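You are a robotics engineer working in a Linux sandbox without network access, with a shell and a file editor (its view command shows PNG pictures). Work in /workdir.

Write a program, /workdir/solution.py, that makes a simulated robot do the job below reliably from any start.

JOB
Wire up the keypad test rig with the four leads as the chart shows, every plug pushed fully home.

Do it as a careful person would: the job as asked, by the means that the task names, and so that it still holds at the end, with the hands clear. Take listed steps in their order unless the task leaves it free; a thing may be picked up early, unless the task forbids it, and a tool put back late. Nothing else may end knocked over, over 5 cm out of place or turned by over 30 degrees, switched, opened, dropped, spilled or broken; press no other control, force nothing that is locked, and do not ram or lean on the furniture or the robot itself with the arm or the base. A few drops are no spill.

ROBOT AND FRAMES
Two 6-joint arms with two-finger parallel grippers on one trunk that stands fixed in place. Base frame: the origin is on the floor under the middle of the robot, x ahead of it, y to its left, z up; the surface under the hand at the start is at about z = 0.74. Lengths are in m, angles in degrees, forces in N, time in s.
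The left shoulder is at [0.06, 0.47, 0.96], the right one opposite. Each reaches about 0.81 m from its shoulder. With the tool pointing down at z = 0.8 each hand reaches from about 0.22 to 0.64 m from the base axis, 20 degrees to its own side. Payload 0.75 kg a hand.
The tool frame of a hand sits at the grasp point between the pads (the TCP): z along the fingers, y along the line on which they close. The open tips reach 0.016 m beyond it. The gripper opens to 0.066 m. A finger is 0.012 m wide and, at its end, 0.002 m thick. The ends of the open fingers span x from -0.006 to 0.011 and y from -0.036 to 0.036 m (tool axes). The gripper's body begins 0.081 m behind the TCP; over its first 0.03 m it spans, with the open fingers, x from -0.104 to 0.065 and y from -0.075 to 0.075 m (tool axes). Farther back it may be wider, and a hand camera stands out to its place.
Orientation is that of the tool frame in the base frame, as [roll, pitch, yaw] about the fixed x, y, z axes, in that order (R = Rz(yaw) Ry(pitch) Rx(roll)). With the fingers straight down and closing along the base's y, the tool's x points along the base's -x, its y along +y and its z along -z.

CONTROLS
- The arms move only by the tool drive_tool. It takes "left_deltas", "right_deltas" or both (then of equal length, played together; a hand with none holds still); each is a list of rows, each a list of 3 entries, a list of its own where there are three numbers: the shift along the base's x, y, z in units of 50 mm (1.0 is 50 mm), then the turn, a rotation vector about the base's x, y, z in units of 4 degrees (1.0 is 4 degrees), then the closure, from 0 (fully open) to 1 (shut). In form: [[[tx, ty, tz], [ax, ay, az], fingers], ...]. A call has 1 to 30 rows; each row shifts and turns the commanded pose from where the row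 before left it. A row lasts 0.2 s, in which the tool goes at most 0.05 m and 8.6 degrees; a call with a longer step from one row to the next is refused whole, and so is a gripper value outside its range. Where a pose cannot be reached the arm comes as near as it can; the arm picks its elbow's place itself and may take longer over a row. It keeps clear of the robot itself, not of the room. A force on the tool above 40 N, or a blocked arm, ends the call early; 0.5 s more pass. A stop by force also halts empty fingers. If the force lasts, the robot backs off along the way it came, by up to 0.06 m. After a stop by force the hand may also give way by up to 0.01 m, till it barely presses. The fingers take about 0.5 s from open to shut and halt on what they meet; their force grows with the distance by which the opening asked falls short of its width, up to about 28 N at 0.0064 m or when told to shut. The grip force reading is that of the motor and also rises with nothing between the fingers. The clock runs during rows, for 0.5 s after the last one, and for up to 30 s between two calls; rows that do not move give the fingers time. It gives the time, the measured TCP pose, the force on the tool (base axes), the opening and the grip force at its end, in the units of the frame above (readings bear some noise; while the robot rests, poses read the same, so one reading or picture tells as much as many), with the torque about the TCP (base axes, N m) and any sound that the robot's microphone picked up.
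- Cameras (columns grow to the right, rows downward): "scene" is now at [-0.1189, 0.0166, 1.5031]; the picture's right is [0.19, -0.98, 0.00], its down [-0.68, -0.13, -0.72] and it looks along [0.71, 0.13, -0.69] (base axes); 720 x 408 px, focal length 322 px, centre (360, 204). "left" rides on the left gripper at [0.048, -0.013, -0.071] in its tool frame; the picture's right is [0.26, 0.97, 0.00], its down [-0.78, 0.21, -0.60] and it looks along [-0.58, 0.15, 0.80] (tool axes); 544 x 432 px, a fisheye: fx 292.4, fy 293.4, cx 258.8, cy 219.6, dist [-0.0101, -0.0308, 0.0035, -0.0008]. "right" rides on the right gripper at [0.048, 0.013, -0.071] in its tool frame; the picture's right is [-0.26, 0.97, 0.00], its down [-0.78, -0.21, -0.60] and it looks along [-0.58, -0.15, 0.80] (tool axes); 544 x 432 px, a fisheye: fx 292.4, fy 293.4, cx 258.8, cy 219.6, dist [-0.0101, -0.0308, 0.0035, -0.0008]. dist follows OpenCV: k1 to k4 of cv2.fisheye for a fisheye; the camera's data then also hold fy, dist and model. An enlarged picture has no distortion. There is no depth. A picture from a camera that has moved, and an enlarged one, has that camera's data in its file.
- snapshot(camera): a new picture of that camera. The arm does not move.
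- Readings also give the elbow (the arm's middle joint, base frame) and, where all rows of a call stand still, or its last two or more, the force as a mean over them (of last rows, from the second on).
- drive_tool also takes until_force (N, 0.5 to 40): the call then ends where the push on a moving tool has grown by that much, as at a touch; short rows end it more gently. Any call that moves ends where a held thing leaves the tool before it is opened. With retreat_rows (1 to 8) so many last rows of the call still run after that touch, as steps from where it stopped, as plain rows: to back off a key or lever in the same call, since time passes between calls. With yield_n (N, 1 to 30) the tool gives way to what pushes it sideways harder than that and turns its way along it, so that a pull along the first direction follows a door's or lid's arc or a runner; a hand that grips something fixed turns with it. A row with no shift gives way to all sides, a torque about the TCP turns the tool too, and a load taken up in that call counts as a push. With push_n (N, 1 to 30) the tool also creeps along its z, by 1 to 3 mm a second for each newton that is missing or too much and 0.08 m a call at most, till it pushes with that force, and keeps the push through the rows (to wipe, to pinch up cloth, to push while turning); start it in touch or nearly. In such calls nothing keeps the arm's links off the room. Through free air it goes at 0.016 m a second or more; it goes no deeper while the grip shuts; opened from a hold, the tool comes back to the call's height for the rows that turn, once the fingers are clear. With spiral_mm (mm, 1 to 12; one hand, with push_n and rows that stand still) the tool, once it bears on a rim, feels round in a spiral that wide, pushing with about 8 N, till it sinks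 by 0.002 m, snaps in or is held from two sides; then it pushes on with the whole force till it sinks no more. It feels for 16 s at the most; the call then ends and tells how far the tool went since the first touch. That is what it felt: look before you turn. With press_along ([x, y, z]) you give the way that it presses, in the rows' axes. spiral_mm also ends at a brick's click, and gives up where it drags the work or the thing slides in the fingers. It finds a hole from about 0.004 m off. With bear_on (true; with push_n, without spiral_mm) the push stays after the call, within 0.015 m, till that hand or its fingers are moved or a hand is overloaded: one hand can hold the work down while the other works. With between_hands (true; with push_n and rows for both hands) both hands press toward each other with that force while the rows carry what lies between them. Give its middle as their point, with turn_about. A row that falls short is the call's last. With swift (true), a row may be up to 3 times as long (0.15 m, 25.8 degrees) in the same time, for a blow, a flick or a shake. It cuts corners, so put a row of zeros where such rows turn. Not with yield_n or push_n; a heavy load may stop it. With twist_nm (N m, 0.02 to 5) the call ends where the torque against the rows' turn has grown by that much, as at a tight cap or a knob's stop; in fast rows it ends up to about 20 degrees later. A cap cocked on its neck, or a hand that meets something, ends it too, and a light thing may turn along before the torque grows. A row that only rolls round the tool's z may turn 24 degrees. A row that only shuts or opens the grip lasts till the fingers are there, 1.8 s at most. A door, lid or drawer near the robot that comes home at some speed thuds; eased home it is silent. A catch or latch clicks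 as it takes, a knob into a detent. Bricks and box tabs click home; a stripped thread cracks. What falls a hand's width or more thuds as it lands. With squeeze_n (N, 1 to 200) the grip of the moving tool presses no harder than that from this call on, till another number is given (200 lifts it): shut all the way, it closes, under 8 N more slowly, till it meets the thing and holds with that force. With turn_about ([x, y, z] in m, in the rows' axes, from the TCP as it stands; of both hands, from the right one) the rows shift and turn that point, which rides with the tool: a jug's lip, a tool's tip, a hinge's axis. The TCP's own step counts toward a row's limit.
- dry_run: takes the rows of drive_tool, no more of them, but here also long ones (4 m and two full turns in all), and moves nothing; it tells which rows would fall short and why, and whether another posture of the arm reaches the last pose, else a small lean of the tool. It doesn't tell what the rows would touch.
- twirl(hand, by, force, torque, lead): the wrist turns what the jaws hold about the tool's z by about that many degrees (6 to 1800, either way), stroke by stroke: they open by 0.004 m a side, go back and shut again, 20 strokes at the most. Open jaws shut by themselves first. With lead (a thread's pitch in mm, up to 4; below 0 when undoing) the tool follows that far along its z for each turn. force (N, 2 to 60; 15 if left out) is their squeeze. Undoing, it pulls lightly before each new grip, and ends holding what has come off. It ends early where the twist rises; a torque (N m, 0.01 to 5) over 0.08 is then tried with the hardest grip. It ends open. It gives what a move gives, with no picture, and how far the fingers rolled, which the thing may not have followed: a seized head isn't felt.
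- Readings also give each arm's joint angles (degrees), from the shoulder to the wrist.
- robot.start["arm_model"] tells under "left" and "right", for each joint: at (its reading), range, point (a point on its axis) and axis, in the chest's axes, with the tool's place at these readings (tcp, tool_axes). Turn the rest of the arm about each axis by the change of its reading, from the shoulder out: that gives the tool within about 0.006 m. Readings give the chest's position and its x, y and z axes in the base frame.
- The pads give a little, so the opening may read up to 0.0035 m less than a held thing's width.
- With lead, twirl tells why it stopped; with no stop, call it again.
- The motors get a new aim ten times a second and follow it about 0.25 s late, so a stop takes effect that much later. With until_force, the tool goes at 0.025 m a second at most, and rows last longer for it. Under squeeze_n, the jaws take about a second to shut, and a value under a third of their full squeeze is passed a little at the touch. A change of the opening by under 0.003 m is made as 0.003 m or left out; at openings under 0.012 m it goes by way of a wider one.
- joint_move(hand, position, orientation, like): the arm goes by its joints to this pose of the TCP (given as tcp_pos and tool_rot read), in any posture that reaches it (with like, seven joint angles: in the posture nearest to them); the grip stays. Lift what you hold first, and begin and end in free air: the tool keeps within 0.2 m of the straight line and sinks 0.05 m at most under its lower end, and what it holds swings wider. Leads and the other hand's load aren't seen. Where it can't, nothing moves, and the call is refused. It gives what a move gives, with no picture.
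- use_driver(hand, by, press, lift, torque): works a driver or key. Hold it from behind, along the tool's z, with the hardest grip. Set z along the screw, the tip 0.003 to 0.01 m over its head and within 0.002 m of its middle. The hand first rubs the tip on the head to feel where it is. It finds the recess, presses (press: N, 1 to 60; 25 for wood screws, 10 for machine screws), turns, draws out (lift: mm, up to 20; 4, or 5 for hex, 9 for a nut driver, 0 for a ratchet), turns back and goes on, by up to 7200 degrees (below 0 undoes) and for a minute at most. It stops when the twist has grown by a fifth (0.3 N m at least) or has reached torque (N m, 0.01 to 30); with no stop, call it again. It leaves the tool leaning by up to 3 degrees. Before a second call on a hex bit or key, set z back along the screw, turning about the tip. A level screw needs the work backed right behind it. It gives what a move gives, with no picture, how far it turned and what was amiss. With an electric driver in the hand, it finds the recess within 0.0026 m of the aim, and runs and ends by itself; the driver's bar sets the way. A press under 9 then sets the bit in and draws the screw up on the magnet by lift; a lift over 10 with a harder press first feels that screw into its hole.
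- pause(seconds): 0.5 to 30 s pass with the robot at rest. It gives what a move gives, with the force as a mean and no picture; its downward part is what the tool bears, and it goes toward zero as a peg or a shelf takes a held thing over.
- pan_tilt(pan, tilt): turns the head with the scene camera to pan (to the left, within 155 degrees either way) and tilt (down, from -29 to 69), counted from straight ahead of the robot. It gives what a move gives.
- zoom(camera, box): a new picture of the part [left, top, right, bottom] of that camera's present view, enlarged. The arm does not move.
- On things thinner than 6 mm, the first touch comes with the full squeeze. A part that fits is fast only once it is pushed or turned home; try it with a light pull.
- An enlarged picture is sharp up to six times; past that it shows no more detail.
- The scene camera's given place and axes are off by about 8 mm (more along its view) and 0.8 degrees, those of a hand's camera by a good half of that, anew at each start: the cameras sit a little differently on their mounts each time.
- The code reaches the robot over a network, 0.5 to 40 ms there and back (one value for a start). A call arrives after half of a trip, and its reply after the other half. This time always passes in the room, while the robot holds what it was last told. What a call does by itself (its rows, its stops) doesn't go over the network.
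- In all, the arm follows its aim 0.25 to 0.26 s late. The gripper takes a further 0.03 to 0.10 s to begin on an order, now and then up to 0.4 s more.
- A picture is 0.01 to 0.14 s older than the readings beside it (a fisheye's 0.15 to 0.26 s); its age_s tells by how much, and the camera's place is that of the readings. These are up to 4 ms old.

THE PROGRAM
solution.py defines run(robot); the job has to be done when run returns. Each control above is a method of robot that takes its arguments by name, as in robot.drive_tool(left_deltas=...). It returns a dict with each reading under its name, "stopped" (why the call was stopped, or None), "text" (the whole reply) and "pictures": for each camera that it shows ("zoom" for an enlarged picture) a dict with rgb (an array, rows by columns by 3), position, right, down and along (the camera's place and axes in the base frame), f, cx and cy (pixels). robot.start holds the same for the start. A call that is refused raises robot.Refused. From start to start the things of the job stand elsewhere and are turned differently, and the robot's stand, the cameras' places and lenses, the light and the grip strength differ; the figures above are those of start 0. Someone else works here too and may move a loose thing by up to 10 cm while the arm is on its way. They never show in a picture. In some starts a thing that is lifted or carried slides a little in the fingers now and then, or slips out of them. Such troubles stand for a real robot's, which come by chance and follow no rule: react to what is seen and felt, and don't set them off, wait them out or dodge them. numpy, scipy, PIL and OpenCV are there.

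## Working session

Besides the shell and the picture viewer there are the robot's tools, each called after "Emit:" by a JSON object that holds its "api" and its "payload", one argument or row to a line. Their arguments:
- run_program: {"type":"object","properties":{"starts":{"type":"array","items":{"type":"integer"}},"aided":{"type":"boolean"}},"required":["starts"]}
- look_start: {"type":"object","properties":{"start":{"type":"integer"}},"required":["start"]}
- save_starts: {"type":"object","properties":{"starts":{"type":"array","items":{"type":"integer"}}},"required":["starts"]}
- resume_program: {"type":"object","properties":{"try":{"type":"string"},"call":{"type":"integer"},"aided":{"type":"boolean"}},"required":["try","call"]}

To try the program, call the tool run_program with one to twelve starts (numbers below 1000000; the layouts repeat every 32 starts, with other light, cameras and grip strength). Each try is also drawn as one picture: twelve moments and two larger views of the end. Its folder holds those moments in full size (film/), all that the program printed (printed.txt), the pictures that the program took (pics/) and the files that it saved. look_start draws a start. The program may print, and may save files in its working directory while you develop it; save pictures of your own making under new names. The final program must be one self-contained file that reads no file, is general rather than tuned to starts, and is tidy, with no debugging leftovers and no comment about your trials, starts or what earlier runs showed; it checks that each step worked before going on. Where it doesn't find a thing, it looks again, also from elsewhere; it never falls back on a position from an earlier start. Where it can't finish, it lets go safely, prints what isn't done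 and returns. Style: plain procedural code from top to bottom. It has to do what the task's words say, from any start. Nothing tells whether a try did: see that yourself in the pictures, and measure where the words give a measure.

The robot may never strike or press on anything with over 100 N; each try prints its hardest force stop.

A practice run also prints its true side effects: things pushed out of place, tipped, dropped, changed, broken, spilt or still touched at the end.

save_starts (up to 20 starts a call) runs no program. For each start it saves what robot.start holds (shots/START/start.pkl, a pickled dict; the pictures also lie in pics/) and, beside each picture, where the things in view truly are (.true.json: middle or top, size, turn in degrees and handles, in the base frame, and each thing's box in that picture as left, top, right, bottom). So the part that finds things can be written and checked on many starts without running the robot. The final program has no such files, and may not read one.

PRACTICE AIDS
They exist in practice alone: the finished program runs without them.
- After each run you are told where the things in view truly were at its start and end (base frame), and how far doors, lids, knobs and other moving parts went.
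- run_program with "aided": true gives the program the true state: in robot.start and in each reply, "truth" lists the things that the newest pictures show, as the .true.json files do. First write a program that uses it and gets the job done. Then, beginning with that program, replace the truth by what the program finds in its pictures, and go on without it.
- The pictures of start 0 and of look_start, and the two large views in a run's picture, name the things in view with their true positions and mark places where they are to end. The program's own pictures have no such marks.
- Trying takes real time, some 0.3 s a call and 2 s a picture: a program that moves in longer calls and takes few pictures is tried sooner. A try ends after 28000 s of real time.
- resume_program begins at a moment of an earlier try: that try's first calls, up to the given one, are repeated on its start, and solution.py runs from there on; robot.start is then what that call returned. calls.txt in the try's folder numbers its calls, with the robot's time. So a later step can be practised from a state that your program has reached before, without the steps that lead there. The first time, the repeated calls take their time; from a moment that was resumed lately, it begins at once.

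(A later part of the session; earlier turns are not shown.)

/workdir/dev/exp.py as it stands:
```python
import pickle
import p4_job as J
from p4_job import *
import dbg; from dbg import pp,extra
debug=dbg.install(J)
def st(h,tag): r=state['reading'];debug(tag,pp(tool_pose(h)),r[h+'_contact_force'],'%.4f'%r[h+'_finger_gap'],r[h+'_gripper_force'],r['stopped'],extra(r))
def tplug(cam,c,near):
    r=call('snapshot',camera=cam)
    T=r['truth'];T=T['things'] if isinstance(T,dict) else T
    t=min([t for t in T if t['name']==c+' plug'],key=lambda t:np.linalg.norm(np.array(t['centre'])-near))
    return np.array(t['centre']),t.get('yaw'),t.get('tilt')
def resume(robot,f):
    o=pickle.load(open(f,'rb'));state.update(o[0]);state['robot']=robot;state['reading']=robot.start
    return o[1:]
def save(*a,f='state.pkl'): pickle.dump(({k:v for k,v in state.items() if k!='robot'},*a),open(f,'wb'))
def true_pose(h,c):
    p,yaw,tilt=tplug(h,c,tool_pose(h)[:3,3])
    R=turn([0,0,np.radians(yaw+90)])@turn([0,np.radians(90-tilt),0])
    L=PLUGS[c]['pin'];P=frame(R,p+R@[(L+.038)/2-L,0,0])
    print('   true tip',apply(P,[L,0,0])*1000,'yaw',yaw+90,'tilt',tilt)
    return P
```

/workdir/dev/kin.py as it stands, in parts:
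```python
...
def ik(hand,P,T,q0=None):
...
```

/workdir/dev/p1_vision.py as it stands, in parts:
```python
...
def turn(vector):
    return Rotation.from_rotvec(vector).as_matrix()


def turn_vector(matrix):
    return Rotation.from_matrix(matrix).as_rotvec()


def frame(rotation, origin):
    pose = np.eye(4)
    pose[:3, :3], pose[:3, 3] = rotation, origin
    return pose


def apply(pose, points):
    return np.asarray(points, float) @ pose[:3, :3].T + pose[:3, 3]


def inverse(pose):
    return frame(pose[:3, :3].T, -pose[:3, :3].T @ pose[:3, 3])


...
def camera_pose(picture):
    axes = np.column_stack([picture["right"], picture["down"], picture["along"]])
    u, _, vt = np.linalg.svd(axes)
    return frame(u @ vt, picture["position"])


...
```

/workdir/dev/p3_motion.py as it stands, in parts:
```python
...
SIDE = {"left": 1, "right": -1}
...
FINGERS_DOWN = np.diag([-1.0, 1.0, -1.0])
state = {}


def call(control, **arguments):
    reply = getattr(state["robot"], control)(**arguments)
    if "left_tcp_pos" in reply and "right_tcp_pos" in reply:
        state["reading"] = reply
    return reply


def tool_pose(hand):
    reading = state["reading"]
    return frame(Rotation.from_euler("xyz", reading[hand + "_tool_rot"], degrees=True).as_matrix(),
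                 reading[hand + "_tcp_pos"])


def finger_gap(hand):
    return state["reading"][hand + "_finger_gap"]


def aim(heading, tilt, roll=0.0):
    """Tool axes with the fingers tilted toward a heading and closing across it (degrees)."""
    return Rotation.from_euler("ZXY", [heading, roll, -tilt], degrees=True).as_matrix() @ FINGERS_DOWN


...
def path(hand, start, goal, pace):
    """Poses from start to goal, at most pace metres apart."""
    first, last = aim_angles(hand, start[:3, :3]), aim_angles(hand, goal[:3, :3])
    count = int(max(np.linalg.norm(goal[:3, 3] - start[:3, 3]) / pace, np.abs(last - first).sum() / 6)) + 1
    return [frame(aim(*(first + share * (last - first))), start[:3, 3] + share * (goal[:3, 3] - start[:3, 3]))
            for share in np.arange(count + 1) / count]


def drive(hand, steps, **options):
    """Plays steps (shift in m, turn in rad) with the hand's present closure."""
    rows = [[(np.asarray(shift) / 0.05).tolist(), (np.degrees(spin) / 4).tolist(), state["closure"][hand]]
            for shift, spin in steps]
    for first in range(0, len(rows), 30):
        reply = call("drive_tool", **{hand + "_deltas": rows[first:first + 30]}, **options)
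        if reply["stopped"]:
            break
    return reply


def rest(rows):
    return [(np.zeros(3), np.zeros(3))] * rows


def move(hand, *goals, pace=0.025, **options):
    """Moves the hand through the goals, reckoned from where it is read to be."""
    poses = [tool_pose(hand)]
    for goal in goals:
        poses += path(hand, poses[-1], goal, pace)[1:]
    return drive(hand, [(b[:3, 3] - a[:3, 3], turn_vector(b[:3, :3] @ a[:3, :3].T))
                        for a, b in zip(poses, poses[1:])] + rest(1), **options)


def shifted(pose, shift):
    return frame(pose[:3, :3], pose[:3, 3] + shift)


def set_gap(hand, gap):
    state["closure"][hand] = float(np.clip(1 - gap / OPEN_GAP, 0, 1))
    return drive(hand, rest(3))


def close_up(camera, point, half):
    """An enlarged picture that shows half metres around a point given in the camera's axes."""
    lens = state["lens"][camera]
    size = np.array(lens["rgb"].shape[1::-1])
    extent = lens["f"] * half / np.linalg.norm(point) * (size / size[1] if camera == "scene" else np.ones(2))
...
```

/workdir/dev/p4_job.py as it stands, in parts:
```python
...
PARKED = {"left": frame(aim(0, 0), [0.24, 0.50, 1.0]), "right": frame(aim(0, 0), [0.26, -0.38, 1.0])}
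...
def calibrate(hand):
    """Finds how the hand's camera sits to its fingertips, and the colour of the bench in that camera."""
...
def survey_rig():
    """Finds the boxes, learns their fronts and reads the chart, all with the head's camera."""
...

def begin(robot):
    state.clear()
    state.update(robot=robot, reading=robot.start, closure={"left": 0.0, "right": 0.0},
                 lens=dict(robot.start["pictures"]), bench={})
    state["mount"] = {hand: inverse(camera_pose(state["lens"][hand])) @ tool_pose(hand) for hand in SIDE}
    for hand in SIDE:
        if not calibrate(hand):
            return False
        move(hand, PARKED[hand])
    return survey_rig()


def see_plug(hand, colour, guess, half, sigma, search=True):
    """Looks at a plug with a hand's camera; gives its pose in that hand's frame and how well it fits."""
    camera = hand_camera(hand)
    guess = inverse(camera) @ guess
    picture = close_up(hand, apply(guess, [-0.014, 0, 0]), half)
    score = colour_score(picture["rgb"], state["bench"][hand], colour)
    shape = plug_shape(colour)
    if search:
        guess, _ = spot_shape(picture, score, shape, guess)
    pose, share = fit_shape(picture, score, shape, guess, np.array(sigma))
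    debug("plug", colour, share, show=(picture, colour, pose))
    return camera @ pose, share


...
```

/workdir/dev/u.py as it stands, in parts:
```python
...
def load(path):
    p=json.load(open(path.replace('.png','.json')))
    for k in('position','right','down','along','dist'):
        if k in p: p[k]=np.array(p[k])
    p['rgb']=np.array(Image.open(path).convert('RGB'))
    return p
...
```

View /tmp/m.png

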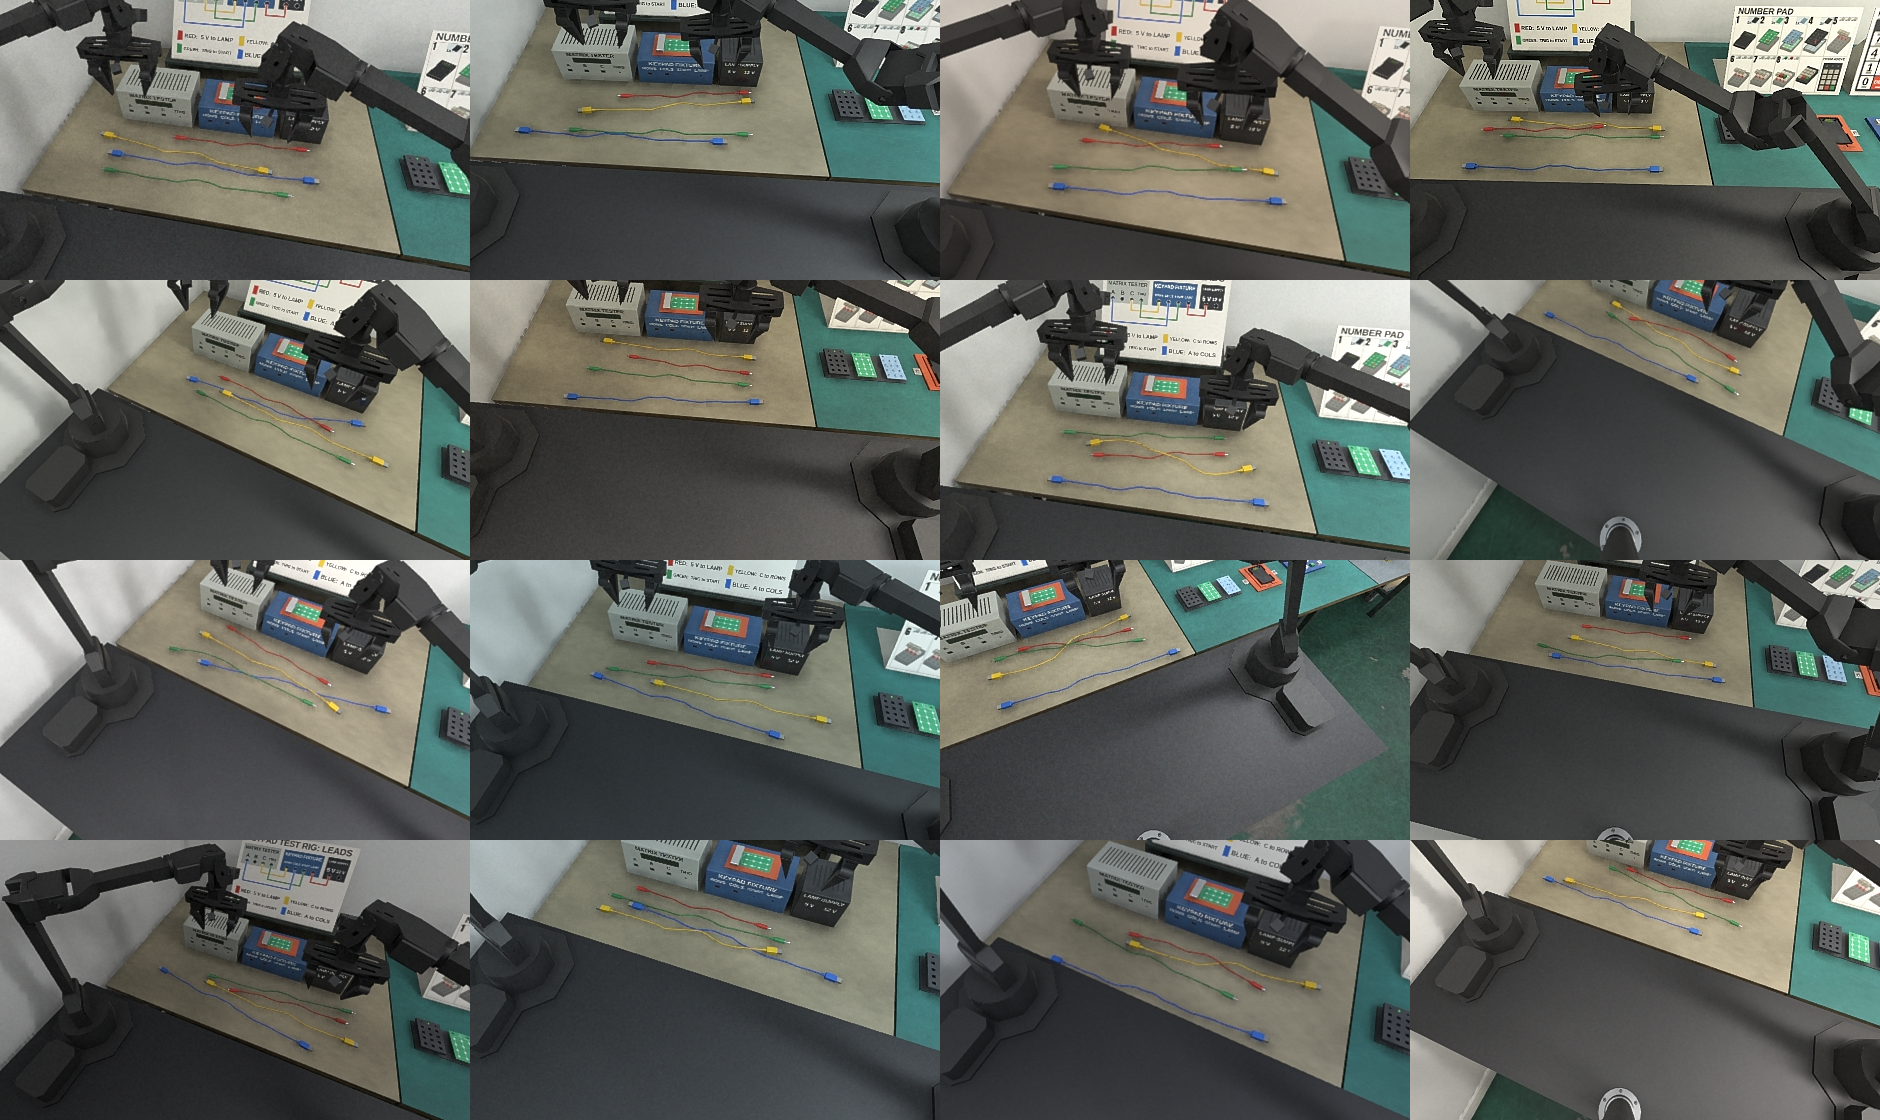

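```bash
cd /workdir/dev; sed -i "s/print('%2d'%s,ch\[:2\],/print('%2d'%s,/" t.py; python t.py; cat > t.py <<'E'
import kin,numpy as np
from p3_motion import aim
np.set_printoptions(precision=0,suppress=True,linewidth=200)
for y in (.034,-.018,-.059,-.109):
  for tilt in (25,32):
    out=[]
    for roll in (0,-20,-30,-40,-50):
        R=aim(0,tilt,roll);P=np.array([.513,y,.785])+aim(0,0,roll)@[0,0,-.01]
        q,ok=kin.ik('left',P,R,[50,30,0,80,-20,50,60]);out.append('%d:%s'%(roll,q[kin.IDX] if ok else '-'))
    print(y,tilt,*out)
print(aim(0,25,-30)[:,2])
E
python t.py
```

```text
 0 r (0.48  0.23    3) (0.49 -0.13 -177) | y (0.45  0.45   -6) (0.40 -0.03  175) | g (0.33  0.39    1) (0.34 -0.08 -179) | b (0.39  0.40    0) (0.39 -0.15 -179)
 1 r (0.46  0.21    5) (0.50 -0.15 -175) | y (0.40  0.32    7) (0.46 -0.15 -173) | g (0.33  0.34    2) (0.35 -0.14 -178) | b (0.32  0.48    0) (0.32 -0.07  180)
 2 r (0.46  0.30    5) (0.50 -0.06 -173) | y (0.51  0.27   -9) (0.43 -0.20  176) | g (0.35  0.35    9) (0.43 -0.12 -171) | b (0.30  0.33    6) (0.35 -0.21 -174)
 3 r (0.40  0.45    5) (0.41  0.09 -170) | y (0.44  0.37   -4) (0.41 -0.10  177) | g (0.37  0.38    1) (0.38 -0.10 -179) | b (0.26  0.46    0) (0.26 -0.09 -180)
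 4 r (0.46  0.31   -1) (0.42 -0.05  171) | y (0.40  0.28   -3) (0.38 -0.20  177) | g (0.36  0.36   -3) (0.34 -0.12  177) | b (0.40  0.41    9) (0.48 -0.13 -166)
 5 r (0.43  0.21   -5) (0.40 -0.15  175) | y (0.49  0.31   -3) (0.46 -0.17  177) | g (0.37  0.33   -2) (0.36 -0.15  178) | b (0.26  0.37    3) (0.30 -0.18 -177)
 6 r (0.37  0.23    8) (0.43 -0.12 -173) | y (0.41  0.26   21) (0.39 -0.20 -160) | g (0.44  0.35    6) (0.49 -0.12 -174) | b (0.28  0.33    1) (0.29 -0.22 -179)
 7 r (0.41  0.27   14) (0.41 -0.09  166) | y (0.43  0.35   -5) (0.36 -0.12  179) | g (0.39  0.35  -11) (0.29 -0.12  169) | b (0.28  0.54   -1) (0.28 -0.00  179)
 8 r (0.49  0.33   -9) (0.43 -0.03  171) | y (0.42  0.39   -4) (0.36 -0.08  162) | g (0.31  0.46 -161) (0.34 -0.01    1) | b (0.31  0.34   12) (0.42 -0.20 -168)
 9 r (0.41  0.27    7) (0.45 -0.09 -173) | y (0.33  0.22    0) (0.34 -0.25 -180) | g (0.35  0.38    7) (0.41 -0.10 -173) | b (0.31  0.41   -6) (0.26 -0.13  174)
10 r (0.48  0.19   -5) (0.42 -0.17  174) | y (0.41  0.28   -6) (0.47 -0.18 -175) | g (0.47  0.27   -1) (0.36 -0.19  166) | b (0.29  0.27   -3) (0.27 -0.28  177)
11 r (0.42  0.24    4) (0.44 -0.12 -176) | y (0.36  0.27   -2) (0.35 -0.21  178) | g (0.31  0.37   -5) (0.34 -0.10 -176) | b (0.27  0.31    2) (0.29 -0.24 -178)
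12 r (0.39  0.17   13) (0.41 -0.19  178) | y (0.39  0.26   -6) (0.35 -0.22  175) | g (0.42  0.26    6) (0.46 -0.21 -175) | b (0.38  0.44   -9) (0.29 -0.10  171)
13 r (0.42  0.36   -2) (0.41 -0.01  178) | y (0.32  0.43    3) (0.34 -0.05 -168) | g (0.38  0.42    1) (0.38 -0.06 -179) | b (0.36  0.34   -1) (0.32 -0.20  175)
14 r (0.39  0.34    8) (0.38 -0.02  170) | y (0.36  0.32    5) (0.44 -0.14 -170) | g (0.36  0.51   -5) (0.32  0.03  175) | b (0.23  0.49    3) (0.25 -0.06 -177)
15 r (0.50  0.24   -7) (0.49 -0.12 -176) | y (0.37  0.43    3) (0.40 -0.05 -177) | g (0.48  0.31   -8) (0.41 -0.16  171) | b (0.35  0.50   -2) (0.33 -0.05  178)
0.034 25 0:[ 50.  58.  50. -23.  57.  60.] -20:[ 45.  48.  72. -10.  29.  57.] -30:[43. 46. 79.  9. 16. 41.] -40:[ 40.  46.  85.  67.  11. -13.] -50:[ 38.  47.  89. 116.  18. -59.]
0.034 32 0:[ 51.  55.  57. -32.  51.  69.] -20:[ 47.  47.  76. -29.  23.  76.] -30:[ 45.  46.  83. -25.  10.  77.] -40:[ 43.  45.  88. -38.  -4.  94.] -50:[ 41.  46.  92. -30. -17.  90.]
-0.018 25 0:- -20:[ 49.  56.  56. -11.  37.  60.] -30:[47. 53. 66.  0. 23. 53.] -40:[45. 51. 73. 34. 12. 23.] -50:[ 43.  52.  78. 103.  13. -42.]
-0.018 32 0:[ 55.  70.  29. -28.  65.  63.] -20:[ 51.  55.  61. -26.  32.  75.] -30:[ 49.  52.  70. -24.  17.  78.] -40:[ 47.  51.  76. -14.   4.  73.] -50:[ 45.  51.  81. -27. -10.  90.]
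-0.059 25 0:- -20:[ 52.  66.  35. -11.  48.  61.] -30:[50. 60. 51. -3. 31. 58.] -40:[48. 57. 61. 16. 17. 43.] -50:[ 46.  56.  68.  78.  10. -15.]
-0.059 32 0:- -20:[ 53.  64.  43. -23.  41.  72.] -30:[ 52.  59.  56. -21.  25.  76.] -40:[ 50.  56.  65. -18.  10.  78.] -50:[ 48.  56.  70. -30.  -4.  95.]
-0.109 25 0:- -20:- -30:- -40:[51. 67. 40.  5. 27. 57.] -50:[50. 65. 50. 34. 13. 31.]
-0.109 32 0:- -20:- -30:- -40:[ 53.  66.  45. -16.  21.  77.] -50:[52. 64. 54. -9.  6. 75.]
[ 0. -0. -1.]
```

```bash
cd /workdir; python - <<'E'
s=open('dev/p3_motion.py').read()
s=s.replace('''def finger_gap(hand):''','''def arm_chain(hand, angles):
    """Pose of the tool at these joint angles, and its Jacobian (shift in m and turn in rad for each joint's rad)."""
    model = state["robot"].start["arm_model"][hand]
    link, axes, points = frame(np.eye(3), state["reading"]["chest position"]), [], []
    for joint in JOINTS:
        axis, point = np.array(model["axis"][joint]), np.array(model["point"][joint])
        axes.append(link[:3, :3] @ axis)
        points.append(apply(link, point))
        swing = turn(axis * np.radians(angles[joint] - model["at"][joint]))
        link = link @ frame(swing, point - swing @ point)
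    pose = link @ frame(np.transpose(model["tool_axes"]), model["tcp"])
    return pose, np.vstack([np.cross(axes, pose[:3, 3] - points).T, np.transpose(axes)])


def jacobian(hand):
    return arm_chain(hand, state["reading"][hand + "_joint angles"])[1]


def joint_step(matrix, step):
    weighted = matrix * LEVERS[:, None]
    return np.linalg.solve(weighted.T @ weighted + 1e-5 * np.eye(6), weighted.T @ (LEVERS * step))


def difference(start, goal):
    return np.r_[goal[:3, 3] - start[:3, 3], turn_vector(goal[:3, :3] @ start[:3, :3].T)]


def finger_gap(hand):''')
s=s.replace('''state = {}
''','''JOINTS = [0, 1, 3, 4, 5, 6]
LEVERS = np.array([1, 1, 1, 0.2, 0.2, 0.2])
# How far friction lets each joint trail its command (rad), and each joint's stiffness (N m / rad).
DEAD_BAND = np.radians([0.27, 0.52, 0.5, 0.08, 0.08, 0.2])
STIFFNESS = np.array([230, 230, 280, 145, 145, 40])
state = {}
''')
a=s.index('def drive(');b=s.index('def shifted')
s=s[:a]+'''def drive(hand, steps, **options):
    """Plays steps (shift in m, turn in rad) with the hand's present closure, and follows how the joints trail."""
    rows = [[(step[:3] / 0.05).tolist(), (np.degrees(step[3:]) / 4).tolist(), state["closure"][hand]]
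            for step in np.array(steps, float)]
    for first in range(0, len(rows), 30):
        reply = call("drive_tool", **{hand + "_deltas": rows[first:first + 30]}, **options)
        if reply["stopped"]:
            state["trail"][hand] = np.zeros(6)
            return reply
    matrix = jacobian(hand)
    for step in steps:
        state["trail"][hand] = np.clip(state["trail"][hand] + joint_step(matrix, step), -DEAD_BAND, DEAD_BAND)
    return reply


def rest(rows):
    return [np.zeros(6)] * rows


def move(hand, *goals, pace=0.025, **options):
    """Moves the hand through the goals, reckoned from where it is read to be."""
    poses = [tool_pose(hand)]
    for goal in goals:
        poses += path(hand, poses[-1], goal, pace)[1:]
    return drive(hand, [difference(a, b) for a, b in zip(poses, poses[1:])] + rest(1), **options)


def creep(hand, goal):
    """A short, exact move: the command first takes up the dead band of each joint that has to turn."""
    step, matrix = difference(tool_pose(hand), goal), jacobian(hand)
    turns = joint_step(matrix, step)
    take_up = (DEAD_BAND * np.sign(turns) - state["trail"][hand]) * np.clip(np.abs(turns) / np.radians(0.06), 0, 1)
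    count = int(np.linalg.norm(step * LEVERS) / 0.004) + 1
    return drive(hand, [matrix @ take_up] + [step / count] * count + rest(1))


'''+s[b:]
open('dev/p3_motion.py','w').write(s)
s=open('dev/exp.py').read()
s=s.replace("state['reading']=robot.start\n","state['reading']=robot.start\n    state.setdefault('trail',{h:np.zeros(6) for h in SIDE})\n    if 'arm_model' not in robot.start: robot.start['arm_model']=pickle.load(open('/workdir/shots/0/start.pkl','rb'))['arm_model']\n")
open('dev/exp.py','w').write(s)
E
cat > solution.py <<'E'
import sys; sys.path.insert(0,'/workdir/dev')
from exp import *
def run(robot):
    print('arm_model' in robot.start)
    rig,held=resume(robot,'/workdir/runs/013_start0/state.pkl')
    h='left';c='blue'
    P0=tool_pose(h);total=np.zeros(6)
    for i in range(16):
        M=jacobian(h);C=M@np.diag(1/STIFFNESS)@M.T
        tip=(tool_pose(h)@held)[:3,3]-tool_pose(h)[:3,3]
        w=np.r_[1,0,0,np.cross(tip,[1,0,0])]
        err=difference(tool_pose(h),P0);err[0]=0
        step=C@w*2.5+0.6*err;total+=step
        drive(h,[step]+rest(2));st(h,'push');true_pose(h,c)
        if 'snap' in state['reading']['text'] or state['reading']['stopped']: break
    print(total*1000,C@w*1000)
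    rng=np.random.default_rng(0)
    drive(h,[(difference(tool_pose(h),P0)*-1-total)/3]*3+rest(2));st(h,'relaxed');true_pose(h,c)
    set_gap(h,.03);st(h,'open');true_pose(h,c)
    move(h,shifted(tool_pose(h),[-.01,0,.04]));true_pose(h,c)
    P=tool_pose(h)
    for k in range(10):
        G=shifted(P,rng.normal(0,.002,3));out=[]
        for j in range(3):
            creep(h,G);out.append(difference(tool_pose(h),G)[:3]*1000)
        print(*out,np.degrees(difference(tool_pose(h),G)[3:]))
E
```

```text
(no output)
```

Emit:
{"api": "resume_program", "payload": {
  "try": "013_start0",
  "call": 47,
  "aided": true
}}

```text
start 0: the program ran to its end; ended at 97 s after 66 calls; force stops 1, the hardest at 40 N; side effects: none; picture: runs/018_start0/film.png
truly, at the start (base frame, m): red lead middle [0.485, 0.048, 0.743]; red plug middle [0.476, 0.23, 0.746], turned 3.0 degrees; red plug middle [0.493, -0.133, 0.746], turned -177.0 degrees; yellow lead middle [0.424, 0.209, 0.743]; yellow plug middle [0.448, 0.446, 0.746], turned -6.0 degrees; yellow plug middle [0.4, -0.028, 0.746], turned 175.0 degrees; green lead middle [0.333, 0.155, 0.743]; green plug middle [0.33, 0.394, 0.746], turned 1.0 degrees; green plug middle [0.336, -0.084, 0.746], turned -179.0 degrees; blue lead middle [0.388, 0.122, 0.742]; blue plug middle [0.386, 0.395, 0.746], turned 0.0 degrees; blue plug middle [0.39, -0.151, 0.746], turned -179.0 degrees
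truly, at the end (base frame, m): red lead middle [0.485, 0.048, 0.743]; red plug middle [0.476, 0.23, 0.746], turned 3.0 degrees; red plug middle [0.493, -0.133, 0.746], turned -177.0 degrees; yellow lead middle [0.424, 0.209, 0.743]; yellow plug middle [0.448, 0.446, 0.746], turned -6.0 degrees; yellow plug middle [0.4, -0.028, 0.746], turned 175.0 degrees; green lead middle [0.333, 0.155, 0.743]; green plug middle [0.33, 0.394, 0.746], turned 1.0 degrees; green plug middle [0.336, -0.084, 0.746], turned -179.0 degrees; blue lead middle [0.391, 0.191, 0.749]; blue plug middle [0.505, 0.394, 0.783], turned -91.0 degrees; blue plug middle [0.386, -0.077, 0.746], turned -172.0 degrees; top frame middle [0.46, -0.442, 0.761], turned -90.0 degrees; green membrane middle [0.46, -0.53, 0.757], turned -90.0 degrees; parts rest middle [0.46, -0.53, 0.748], turned -90.0 degrees; blue dome sheet middle [0.46, -0.618, 0.759], turned -90.0 degrees
.0, 5.6, -2.4] 0.0150 27.50 None []
   true tip [531.48 393.   785.11] yaw 0.0 tilt 88
  54.2  push [500.5 384.2 799.8] mm [-179.8   27.5  176.1] deg [-29.0, 9.2, -0.9] 0.0150 27.80 None []
   true tip [531.48 393.   785.11] yaw 0.0 tilt 88
  55.3  push [500.8 384.5 799.9] mm [-179.8   27.5  176. ] deg [-30.7, 5.8, -1.1] 0.0150 28.40 None []
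   true tip [531.48 393.   785.11] yaw 0.0 tilt 88
  56.5  push [502.1 384.6 800.1] mm [179.8  27.9 175.6] deg [-27.4, 6.2, 1.2] 0.0150 28.10 None []
   true tip [532.48 393.   785.11] yaw 0.0 tilt 88
  57.6  push [502.3 384.5 799.9] mm [180.   27.8 175.8] deg [-37.1, 8.1, 1.1] 0.0150 27.70 None []
   true tip [532.48 393.   785.11] yaw 0.0 tilt 88
  58.6  push [501.8 383.6 799.3] mm [-179.8   27.6  175.8] deg [-0.8, 0.2, 0.0] 0.0150 28.10 stopped in row 3 (left hand): the force on the tool passed its limit at 40 N (the readings are from after the stop); the commanded pose is now the measured one ['stops so far: 1, the hardest at 40 N', 'stopped in row 3 (left hand): the force on the tool passed its limit at 40 N (the readings are from after the stop); the commanded pose is now the measured one']
   true tip [532.48 393.   785.11] yaw 0.0 tilt 88
[  34.06  -12.46   30.19  -38.45 -109.52  -15.61] [ 0.91 -0.1   0.83 -0.93 -3.1   0.05]
  60.1  relaxed [499.1 383.5 795.5] mm [179.5  27.1 175. ] deg [13.9, -7.6, 10.0] 0.0150 28.00 None ['stops so far: 1, the hardest at 40 N']
   true tip [530.4  393.56 785.22] yaw -1.0 tilt 95
  61.4  open [477.3 396.2 774.3] mm [178.6  22.2 176.3] deg [-1.3, -1.3, 2.8] 0.0299 0.10 None ['stops so far: 1, the hardest at 40 N']
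   true tip [530.4  393.56 785.22] yaw -1.0 tilt 95
   true tip [530.43 393.56 784.78] yaw -1.0 tilt 94
[-0.55  0.34 -0.32] [ 0.15  0.74 -0.02] [ 0.05 -0.06 -0.12] [ 0.   0.  -0.2]
[1.41 0.93 0.72] [-2.49 -0.57 -1.28] [ 1.91 -0.57  0.92] [-0.12 -0.49 -0.04]
[-1.89  0.79 -1.11] [ 2.01 -0.51  1.49] [-1.79  0.19 -1.31] [0.01 0.1  0.  ]
[0.77 0.55 0.98] [-0.83 -0.85 -0.82] [1.17 0.55 0.58] [-0.38 -0.08  0.06]
[-0.25 -0.04 -0.69] [-0.25 -0.44 -0.39] [0.45 0.36 0.21] [ 0.27 -0.12 -0.39]
[-1.06  1.01 -0.23] [ 1.34 -0.39  1.17] [-1.86 -0.59 -1.23] [-0.18  0.11 -0.07]
[-1.28  0.49 -0.96] [ 0.82 -2.61  0.54] [0.32 0.49 0.04] [ 0.09 -0.11  0.14]
[1.43 0.77 0.8 ] [-0.87  0.97 -0.1 ] [ 1.03 -1.43  1.  ] [-0.47 -0.07  0.02]
[ 0.51  0.59 -0.29] [-1.79 -0.01 -0.19] [ 1.81 -0.41  0.51] [ 0.09 -0.01  0.14]
[-0.34  0.68  0.34] [ 1.66 -0.42  0.34] [-2.44 -0.72 -1.56] [-0.27  0.22 -0.01]
```

```bash
cd /workdir; cut -c1-200 $(ls -d runs/*|tail -1)/printed.txt | head -40
```

```text
True
  42.9  push [496.4 383.6 799.4] mm [179.8  27.6 175.4] deg [-8.4, 2.0, 2.6] 0.0150 28.00 None []
   true tip [527.48 393.   785.11] yaw 0.0 tilt 88
  44.0  push [496.5 383.7 799.4] mm [180.   27.4 175.7] deg [-14.5, 1.3, 1.4] 0.0150 28.10 None []
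   true tip [527.48 393.   785.11] yaw 0.0 tilt 88
  45.1  push [496.9 384.  799.3] mm [-179.7   27.5  175.8] deg [-14.2, 2.3, 1.3] 0.0150 27.90 None []
   true tip [528.48 393.   785.11] yaw 0.0 tilt 88
  46.3  push [498.  383.8 799.4] mm [179.9  27.9 175.8] deg [-12.5, 2.1, 0.4] 0.0150 27.90 None []
   true tip [529.5  393.   785.55] yaw 0.0 tilt 89
  47.4  push [498.  383.7 799.4] mm [-179.9   27.8  176. ] deg [-19.7, 4.3, 0.6] 0.0150 28.80 None []
   true tip [529.5  393.   785.55] yaw 0.0 tilt 89
  48.5  push [498.3 384.1 799.3] mm [-179.6   27.6  175.9] deg [-20.6, 3.4, 1.3] 0.0150 28.20 None []
   true tip [529.48 393.   785.11] yaw 0.0 tilt 88
  49.7  push [498.5 384.  799.5] mm [179.9  27.5 175.4] deg [-21.1, 6.5, 0.0] 0.0150 28.40 None []
   true tip [529.48 393.   785.11] yaw 0.0 tilt 88
  50.8  push [499.  384.4 799.6] mm [-180.    27.6  175.7] deg [-18.7, 3.7, 1.2] 0.0150 27.80 None []
   true tip [530.48 393.   785.11] yaw 0.0 tilt 88
  51.9  push [499.8 384.  799.5] mm [179.8  27.9 175.9] deg [-19.7, 6.8, -0.5] 0.0150 28.10 None []
   true tip [530.48 393.   785.11] yaw 0.0 tilt 88
  53.0  push [500.1 384.5 799.6] mm [-179.4   27.5  176.2] deg [-26.0, 5.6, -2.4] 0.0150 27.50 None []
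   true tip [531.48 393.   785.11] yaw 0.0 tilt 88
  54.2  push [500.5 384.2 799.8] mm [-179.8   27.5  176.1] deg [-29.0, 9.2, -0.9] 0.0150 27.80 None []
   true tip [531.48 393.   785.11] yaw 0.0 tilt 88
  55.3  push [500.8 384.5 799.9] mm [-179.8   27.5  176. ] deg [-30.7, 5.8, -1.1] 0.0150 28.40 None []
   true tip [531.48 393.   785.11] yaw 0.0 tilt 88
  56.5  push [502.1 384.6 800.1] mm [179.8  27.9 175.6] deg [-27.4, 6.2, 1.2] 0.0150 28.10 None []
   true tip [532.48 393.   785.11] yaw 0.0 tilt 88
  57.6  push [502.3 384.5 799.9] mm [180.   27.8 175.8] deg [-37.1, 8.1, 1.1] 0.0150 27.70 None []
   true tip [532.48 393.   785.11] yaw 0.0 tilt 88
  58.6  push [501.8 383.6 799.3] mm [-179.8   27.6  175.8] deg [-0.8, 0.2, 0.0] 0.0150 28.10 stopped in row 3 (left hand): the force on the tool passed its limit at 40 N (the readings are from after t
   true tip [532.48 393.   785.11] yaw 0.0 tilt 88
[  34.06  -12.46   30.19  -38.45 -109.52  -15.61] [ 0.91 -0.1   0.83 -0.93 -3.1   0.05]
  60.1  relaxed [499.1 383.5 795.5] mm [179.5  27.1 175. ] deg [13.9, -7.6, 10.0] 0.0150 28.00 None ['stops so far: 1, the hardest at 40 N']
   true tip [530.4  393.56 785.22] yaw -1.0 tilt 95
  61.4  open [477.3 396.2 774.3] mm [178.6  22.2 176.3] deg [-1.3, -1.3, 2.8] 0.0299 0.10 None ['stops so far: 1, the hardest at 40 N']
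   true tip [530.4  393.56 785.22] yaw -1.0 tilt 95
   true tip [530.43 393.56 784.78] yaw -1.0 tilt 94
[-0.55  0.34 -0.32] [ 0.15  0.74 -0.02] [ 0.05 -0.06 -0.12] [ 0.   0.  -0.2]
[1.41 0.93 0.72] [-2.49 -0.57 -1.28] [ 1.91 -0.57  0.92] [-0.12 -0.49 -0.04]
[-1.89  0.79 -1.11] [ 2.01 -0.51  1.49] [-1.79  0.19 -1.31] [0.01 0.1  0.  ]
```

```bash
cd /workdir; cat > solution.py <<'E'
import sys; sys.path.insert(0,'/workdir/dev')
from exp import *
import p3_motion as M
def run(robot):
    rig,held=resume(robot,'/workdir/runs/013_start0/state.pkl')
    h='left';c='blue'
    for n in (6,9,12,14,16,18,20):
        drive(h,rest(12),push_n=n,press_along=[1,0,0],yield_n=1);st(h,'push%d'%n);true_pose(h,c)
        if 'snap' in state['reading']['text'] or state['reading']['stopped']: break
    drive(h,rest(3));st(h,'rest');true_pose(h,c)
    drive(h,rest(8),yield_n=1);st(h,'yield');true_pose(h,c)
    set_gap(h,.03);st(h,'open');true_pose(h,c)
    move(h,shifted(tool_pose(h),[-.01,0,.04]));true_pose(h,c)
    P=tool_pose(h);B=M.DEAD_BAND.copy()
    for f in (0.01,.5,.65,.8):
      rng=np.random.default_rng(0);M.DEAD_BAND[:]=B*f;E=[]
      for k in range(8):
        G=shifted(P,rng.normal(0,.002,3));out=[]
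        for j in range(3):
            creep(h,G);out.append(difference(tool_pose(h),G)[:3]*1000)
        E.append(out)
      print(f,np.sqrt(np.mean(np.square(E),0)).round(2).tolist())
E
```

```text
(no output)
```

Emit:
{"api": "resume_program", "payload": {
  "try": "013_start0",
  "call": 47,
  "aided": true
}}

```text
start 0: the program ran to its end; ended at 180 s after 118 calls; force stops 0; side effects: none; picture: runs/019_start0/film.png
truly, at the start (base frame, m): red lead middle [0.485, 0.048, 0.743]; red plug middle [0.476, 0.23, 0.746], turned 3.0 degrees; red plug middle [0.493, -0.133, 0.746], turned -177.0 degrees; yellow lead middle [0.424, 0.209, 0.743]; yellow plug middle [0.448, 0.446, 0.746], turned -6.0 degrees; yellow plug middle [0.4, -0.028, 0.746], turned 175.0 degrees; green lead middle [0.333, 0.155, 0.743]; green plug middle [0.33, 0.394, 0.746], turned 1.0 degrees; green plug middle [0.336, -0.084, 0.746], turned -179.0 degrees; blue lead middle [0.388, 0.122, 0.742]; blue plug middle [0.386, 0.395, 0.746], turned 0.0 degrees; blue plug middle [0.39, -0.151, 0.746], turned -179.0 degrees
truly, at the end (base frame, m): red lead middle [0.485, 0.048, 0.743]; red plug middle [0.476, 0.23, 0.746], turned 3.0 degrees; red plug middle [0.493, -0.133, 0.746], turned -177.0 degrees; yellow lead middle [0.424, 0.209, 0.743]; yellow plug middle [0.448, 0.446, 0.746], turned -6.0 degrees; yellow plug middle [0.4, -0.028, 0.746], turned 175.0 degrees; green lead middle [0.333, 0.155, 0.743]; green plug middle [0.33, 0.394, 0.746], turned 1.0 degrees; green plug middle [0.336, -0.084, 0.746], turned -179.0 degrees; blue lead middle [0.394, 0.191, 0.751]; blue plug middle [0.513, 0.393, 0.785], turned -90.0 degrees; blue plug middle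 [0.386, -0.077, 0.746], turned -172.0 degrees; top frame middle [0.46, -0.442, 0.761], turned -90.0 degrees; green membrane middle [0.46, -0.53, 0.757], turned -90.0 degrees; parts rest middle [0.46, -0.53, 0.748], turned -90.0 degrees; blue dome sheet middle [0.46, -0.618, 0.759], turned -90.0 degrees
  44.7  push6 [497.5 383.8 799.2] mm [-180.    27.3  175.7] deg [-15.2, 2.2, 5.0] 0.0150 28.00 None []
   true tip [528.48 393.   785.11] yaw 0.0 tilt 88
  47.6  push9 [498.8 384.3 799.5] mm [179.8  26.5 175.7] deg [-17.5, 1.4, 4.9] 0.0150 28.10 None []
   true tip [529.47 393.   784.67] yaw 0.0 tilt 87
  50.5  push12 [500.4 384.8 799.7] mm [179.6  25.6 175.5] deg [-20.3, 4.6, 7.0] 0.0150 28.10 None []
   true tip [530.47 393.   784.67] yaw 0.0 tilt 87
  53.5  push14 [501.8 385.2 799.8] mm [179.5  24.9 175.4] deg [-26.6, 3.6, 5.9] 0.0150 28.40 None []
   true tip [531.47 393.   784.67] yaw 0.0 tilt 87
  56.4  push16 [502.9 385.3 799.5] mm [179.5  24.5 175.4] deg [-27.8, 4.3, 4.9] 0.0150 27.40 None []
   true tip [532.47 393.   784.67] yaw 0.0 tilt 87
  59.3  push18 [504.4 385.3 799. ] mm [179.5  24.2 175.4] deg [-30.4, 4.8, 5.9] 0.0150 28.10 None []
   true tip [534.48 393.   785.11] yaw 0.0 tilt 88
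  62.3  push20 [509.  385.6 798.1] mm [179.6  23.8 175.5] deg [-36.5, 4.4, 6.9] 0.0150 27.80 None ['heard: snap']
   true tip [538.5  393.   784.55] yaw 0.0 tilt 89
  63.4  rest [509.1 385.6 798.1] mm [179.6  23.7 175.5] deg [-35.5, 4.4, 7.3] 0.0150 28.60 None []
   true tip [538.5 393.  785. ] yaw 0.0 tilt 90
  65.5  yield [509.2 385.6 798. ] mm [179.5  23.6 175.5] deg [-34.3, 3.7, 7.4] 0.0150 27.70 None []
   true tip [538.5 393.  785. ] yaw 0.0 tilt 90
  66.9  open [515.9 383.4 802.3] mm [180.   24.9 175.8] deg [-23.1, 1.9, 3.5] 0.0299 0.00 None []
   true tip [538.5 393.  785. ] yaw 0.0 tilt 90
   true tip [538.5 393.  785. ] yaw 0.0 tilt 90
0.01 [[2.71, 1.76, 1.6], [2.39, 1.56, 1.39], [1.54, 1.38, 1.29]]
0.5 [[2.36, 1.52, 1.49], [1.97, 1.35, 1.86], [1.42, 1.3, 1.54]]
0.65 [[2.05, 4.91, 2.24], [1.51, 1.42, 1.1], [1.42, 1.23, 0.97]]
0.8 [[2.22, 1.58, 1.93], [1.41, 1.24, 0.93], [1.31, 1.15, 0.86]]
```

```bash
cd /workdir; cut -c1-200 $(ls -d runs/*|tail -1)/printed.txt | head -12
```

```text
  44.7  push6 [497.5 383.8 799.2] mm [-180.    27.3  175.7] deg [-15.2, 2.2, 5.0] 0.0150 28.00 None []
   true tip [528.48 393.   785.11] yaw 0.0 tilt 88
  47.6  push9 [498.8 384.3 799.5] mm [179.8  26.5 175.7] deg [-17.5, 1.4, 4.9] 0.0150 28.10 None []
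   true tip [529.47 393.   784.67] yaw 0.0 tilt 87
  50.5  push12 [500.4 384.8 799.7] mm [179.6  25.6 175.5] deg [-20.3, 4.6, 7.0] 0.0150 28.10 None []
   true tip [530.47 393.   784.67] yaw 0.0 tilt 87
  53.5  push14 [501.8 385.2 799.8] mm [179.5  24.9 175.4] deg [-26.6, 3.6, 5.9] 0.0150 28.40 None []
   true tip [531.47 393.   784.67] yaw 0.0 tilt 87
  56.4  push16 [502.9 385.3 799.5] mm [179.5  24.5 175.4] deg [-27.8, 4.3, 4.9] 0.0150 27.40 None []
   true tip [532.47 393.   784.67] yaw 0.0 tilt 87
  59.3  push18 [504.4 385.3 799. ] mm [179.5  24.2 175.4] deg [-30.4, 4.8, 5.9] 0.0150 28.10 None []
   true tip [534.48 393.   785.11] yaw 0.0 tilt 88
```

```bash
cd /workdir; python - <<'E'
s=open('dev/p4_job.py').read()
a=s.index('def begin(');b=s.index('def see_plug')
s=s[:a]+'''def begin(robot):
    state.clear()
    state.update(robot=robot, reading=robot.start, closure={"left": 0.0, "right": 0.0},
                 trail={"left": np.zeros(6), "right": np.zeros(6)}, lens=dict(robot.start["pictures"]), bench={})
    state["mount"] = {hand: inverse(camera_pose(state["lens"][hand])) @ tool_pose(hand) for hand in SIDE}
    move("right", PARKED["right"])
    if not calibrate("left"):
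        return False
    move("left", PARKED["left"])
    return survey_rig()


'''+s[b:]
open('dev/p4_job.py','w').write(s)
E
cat > solution.py <<'E'
import sys; sys.path.insert(0,'/workdir/dev')
from exp import *
def run(robot):
    ok=begin(robot)
    seen=inverse(state['scene'])@state['rig']
    pics=[close_up('scene',apply(seen,[-.15,y,-.04]),.16) for y in(-.17,.28)]
    save(pics,call('snapshot',camera='scene').get('truth'))
E
```

```text
(no output)
```

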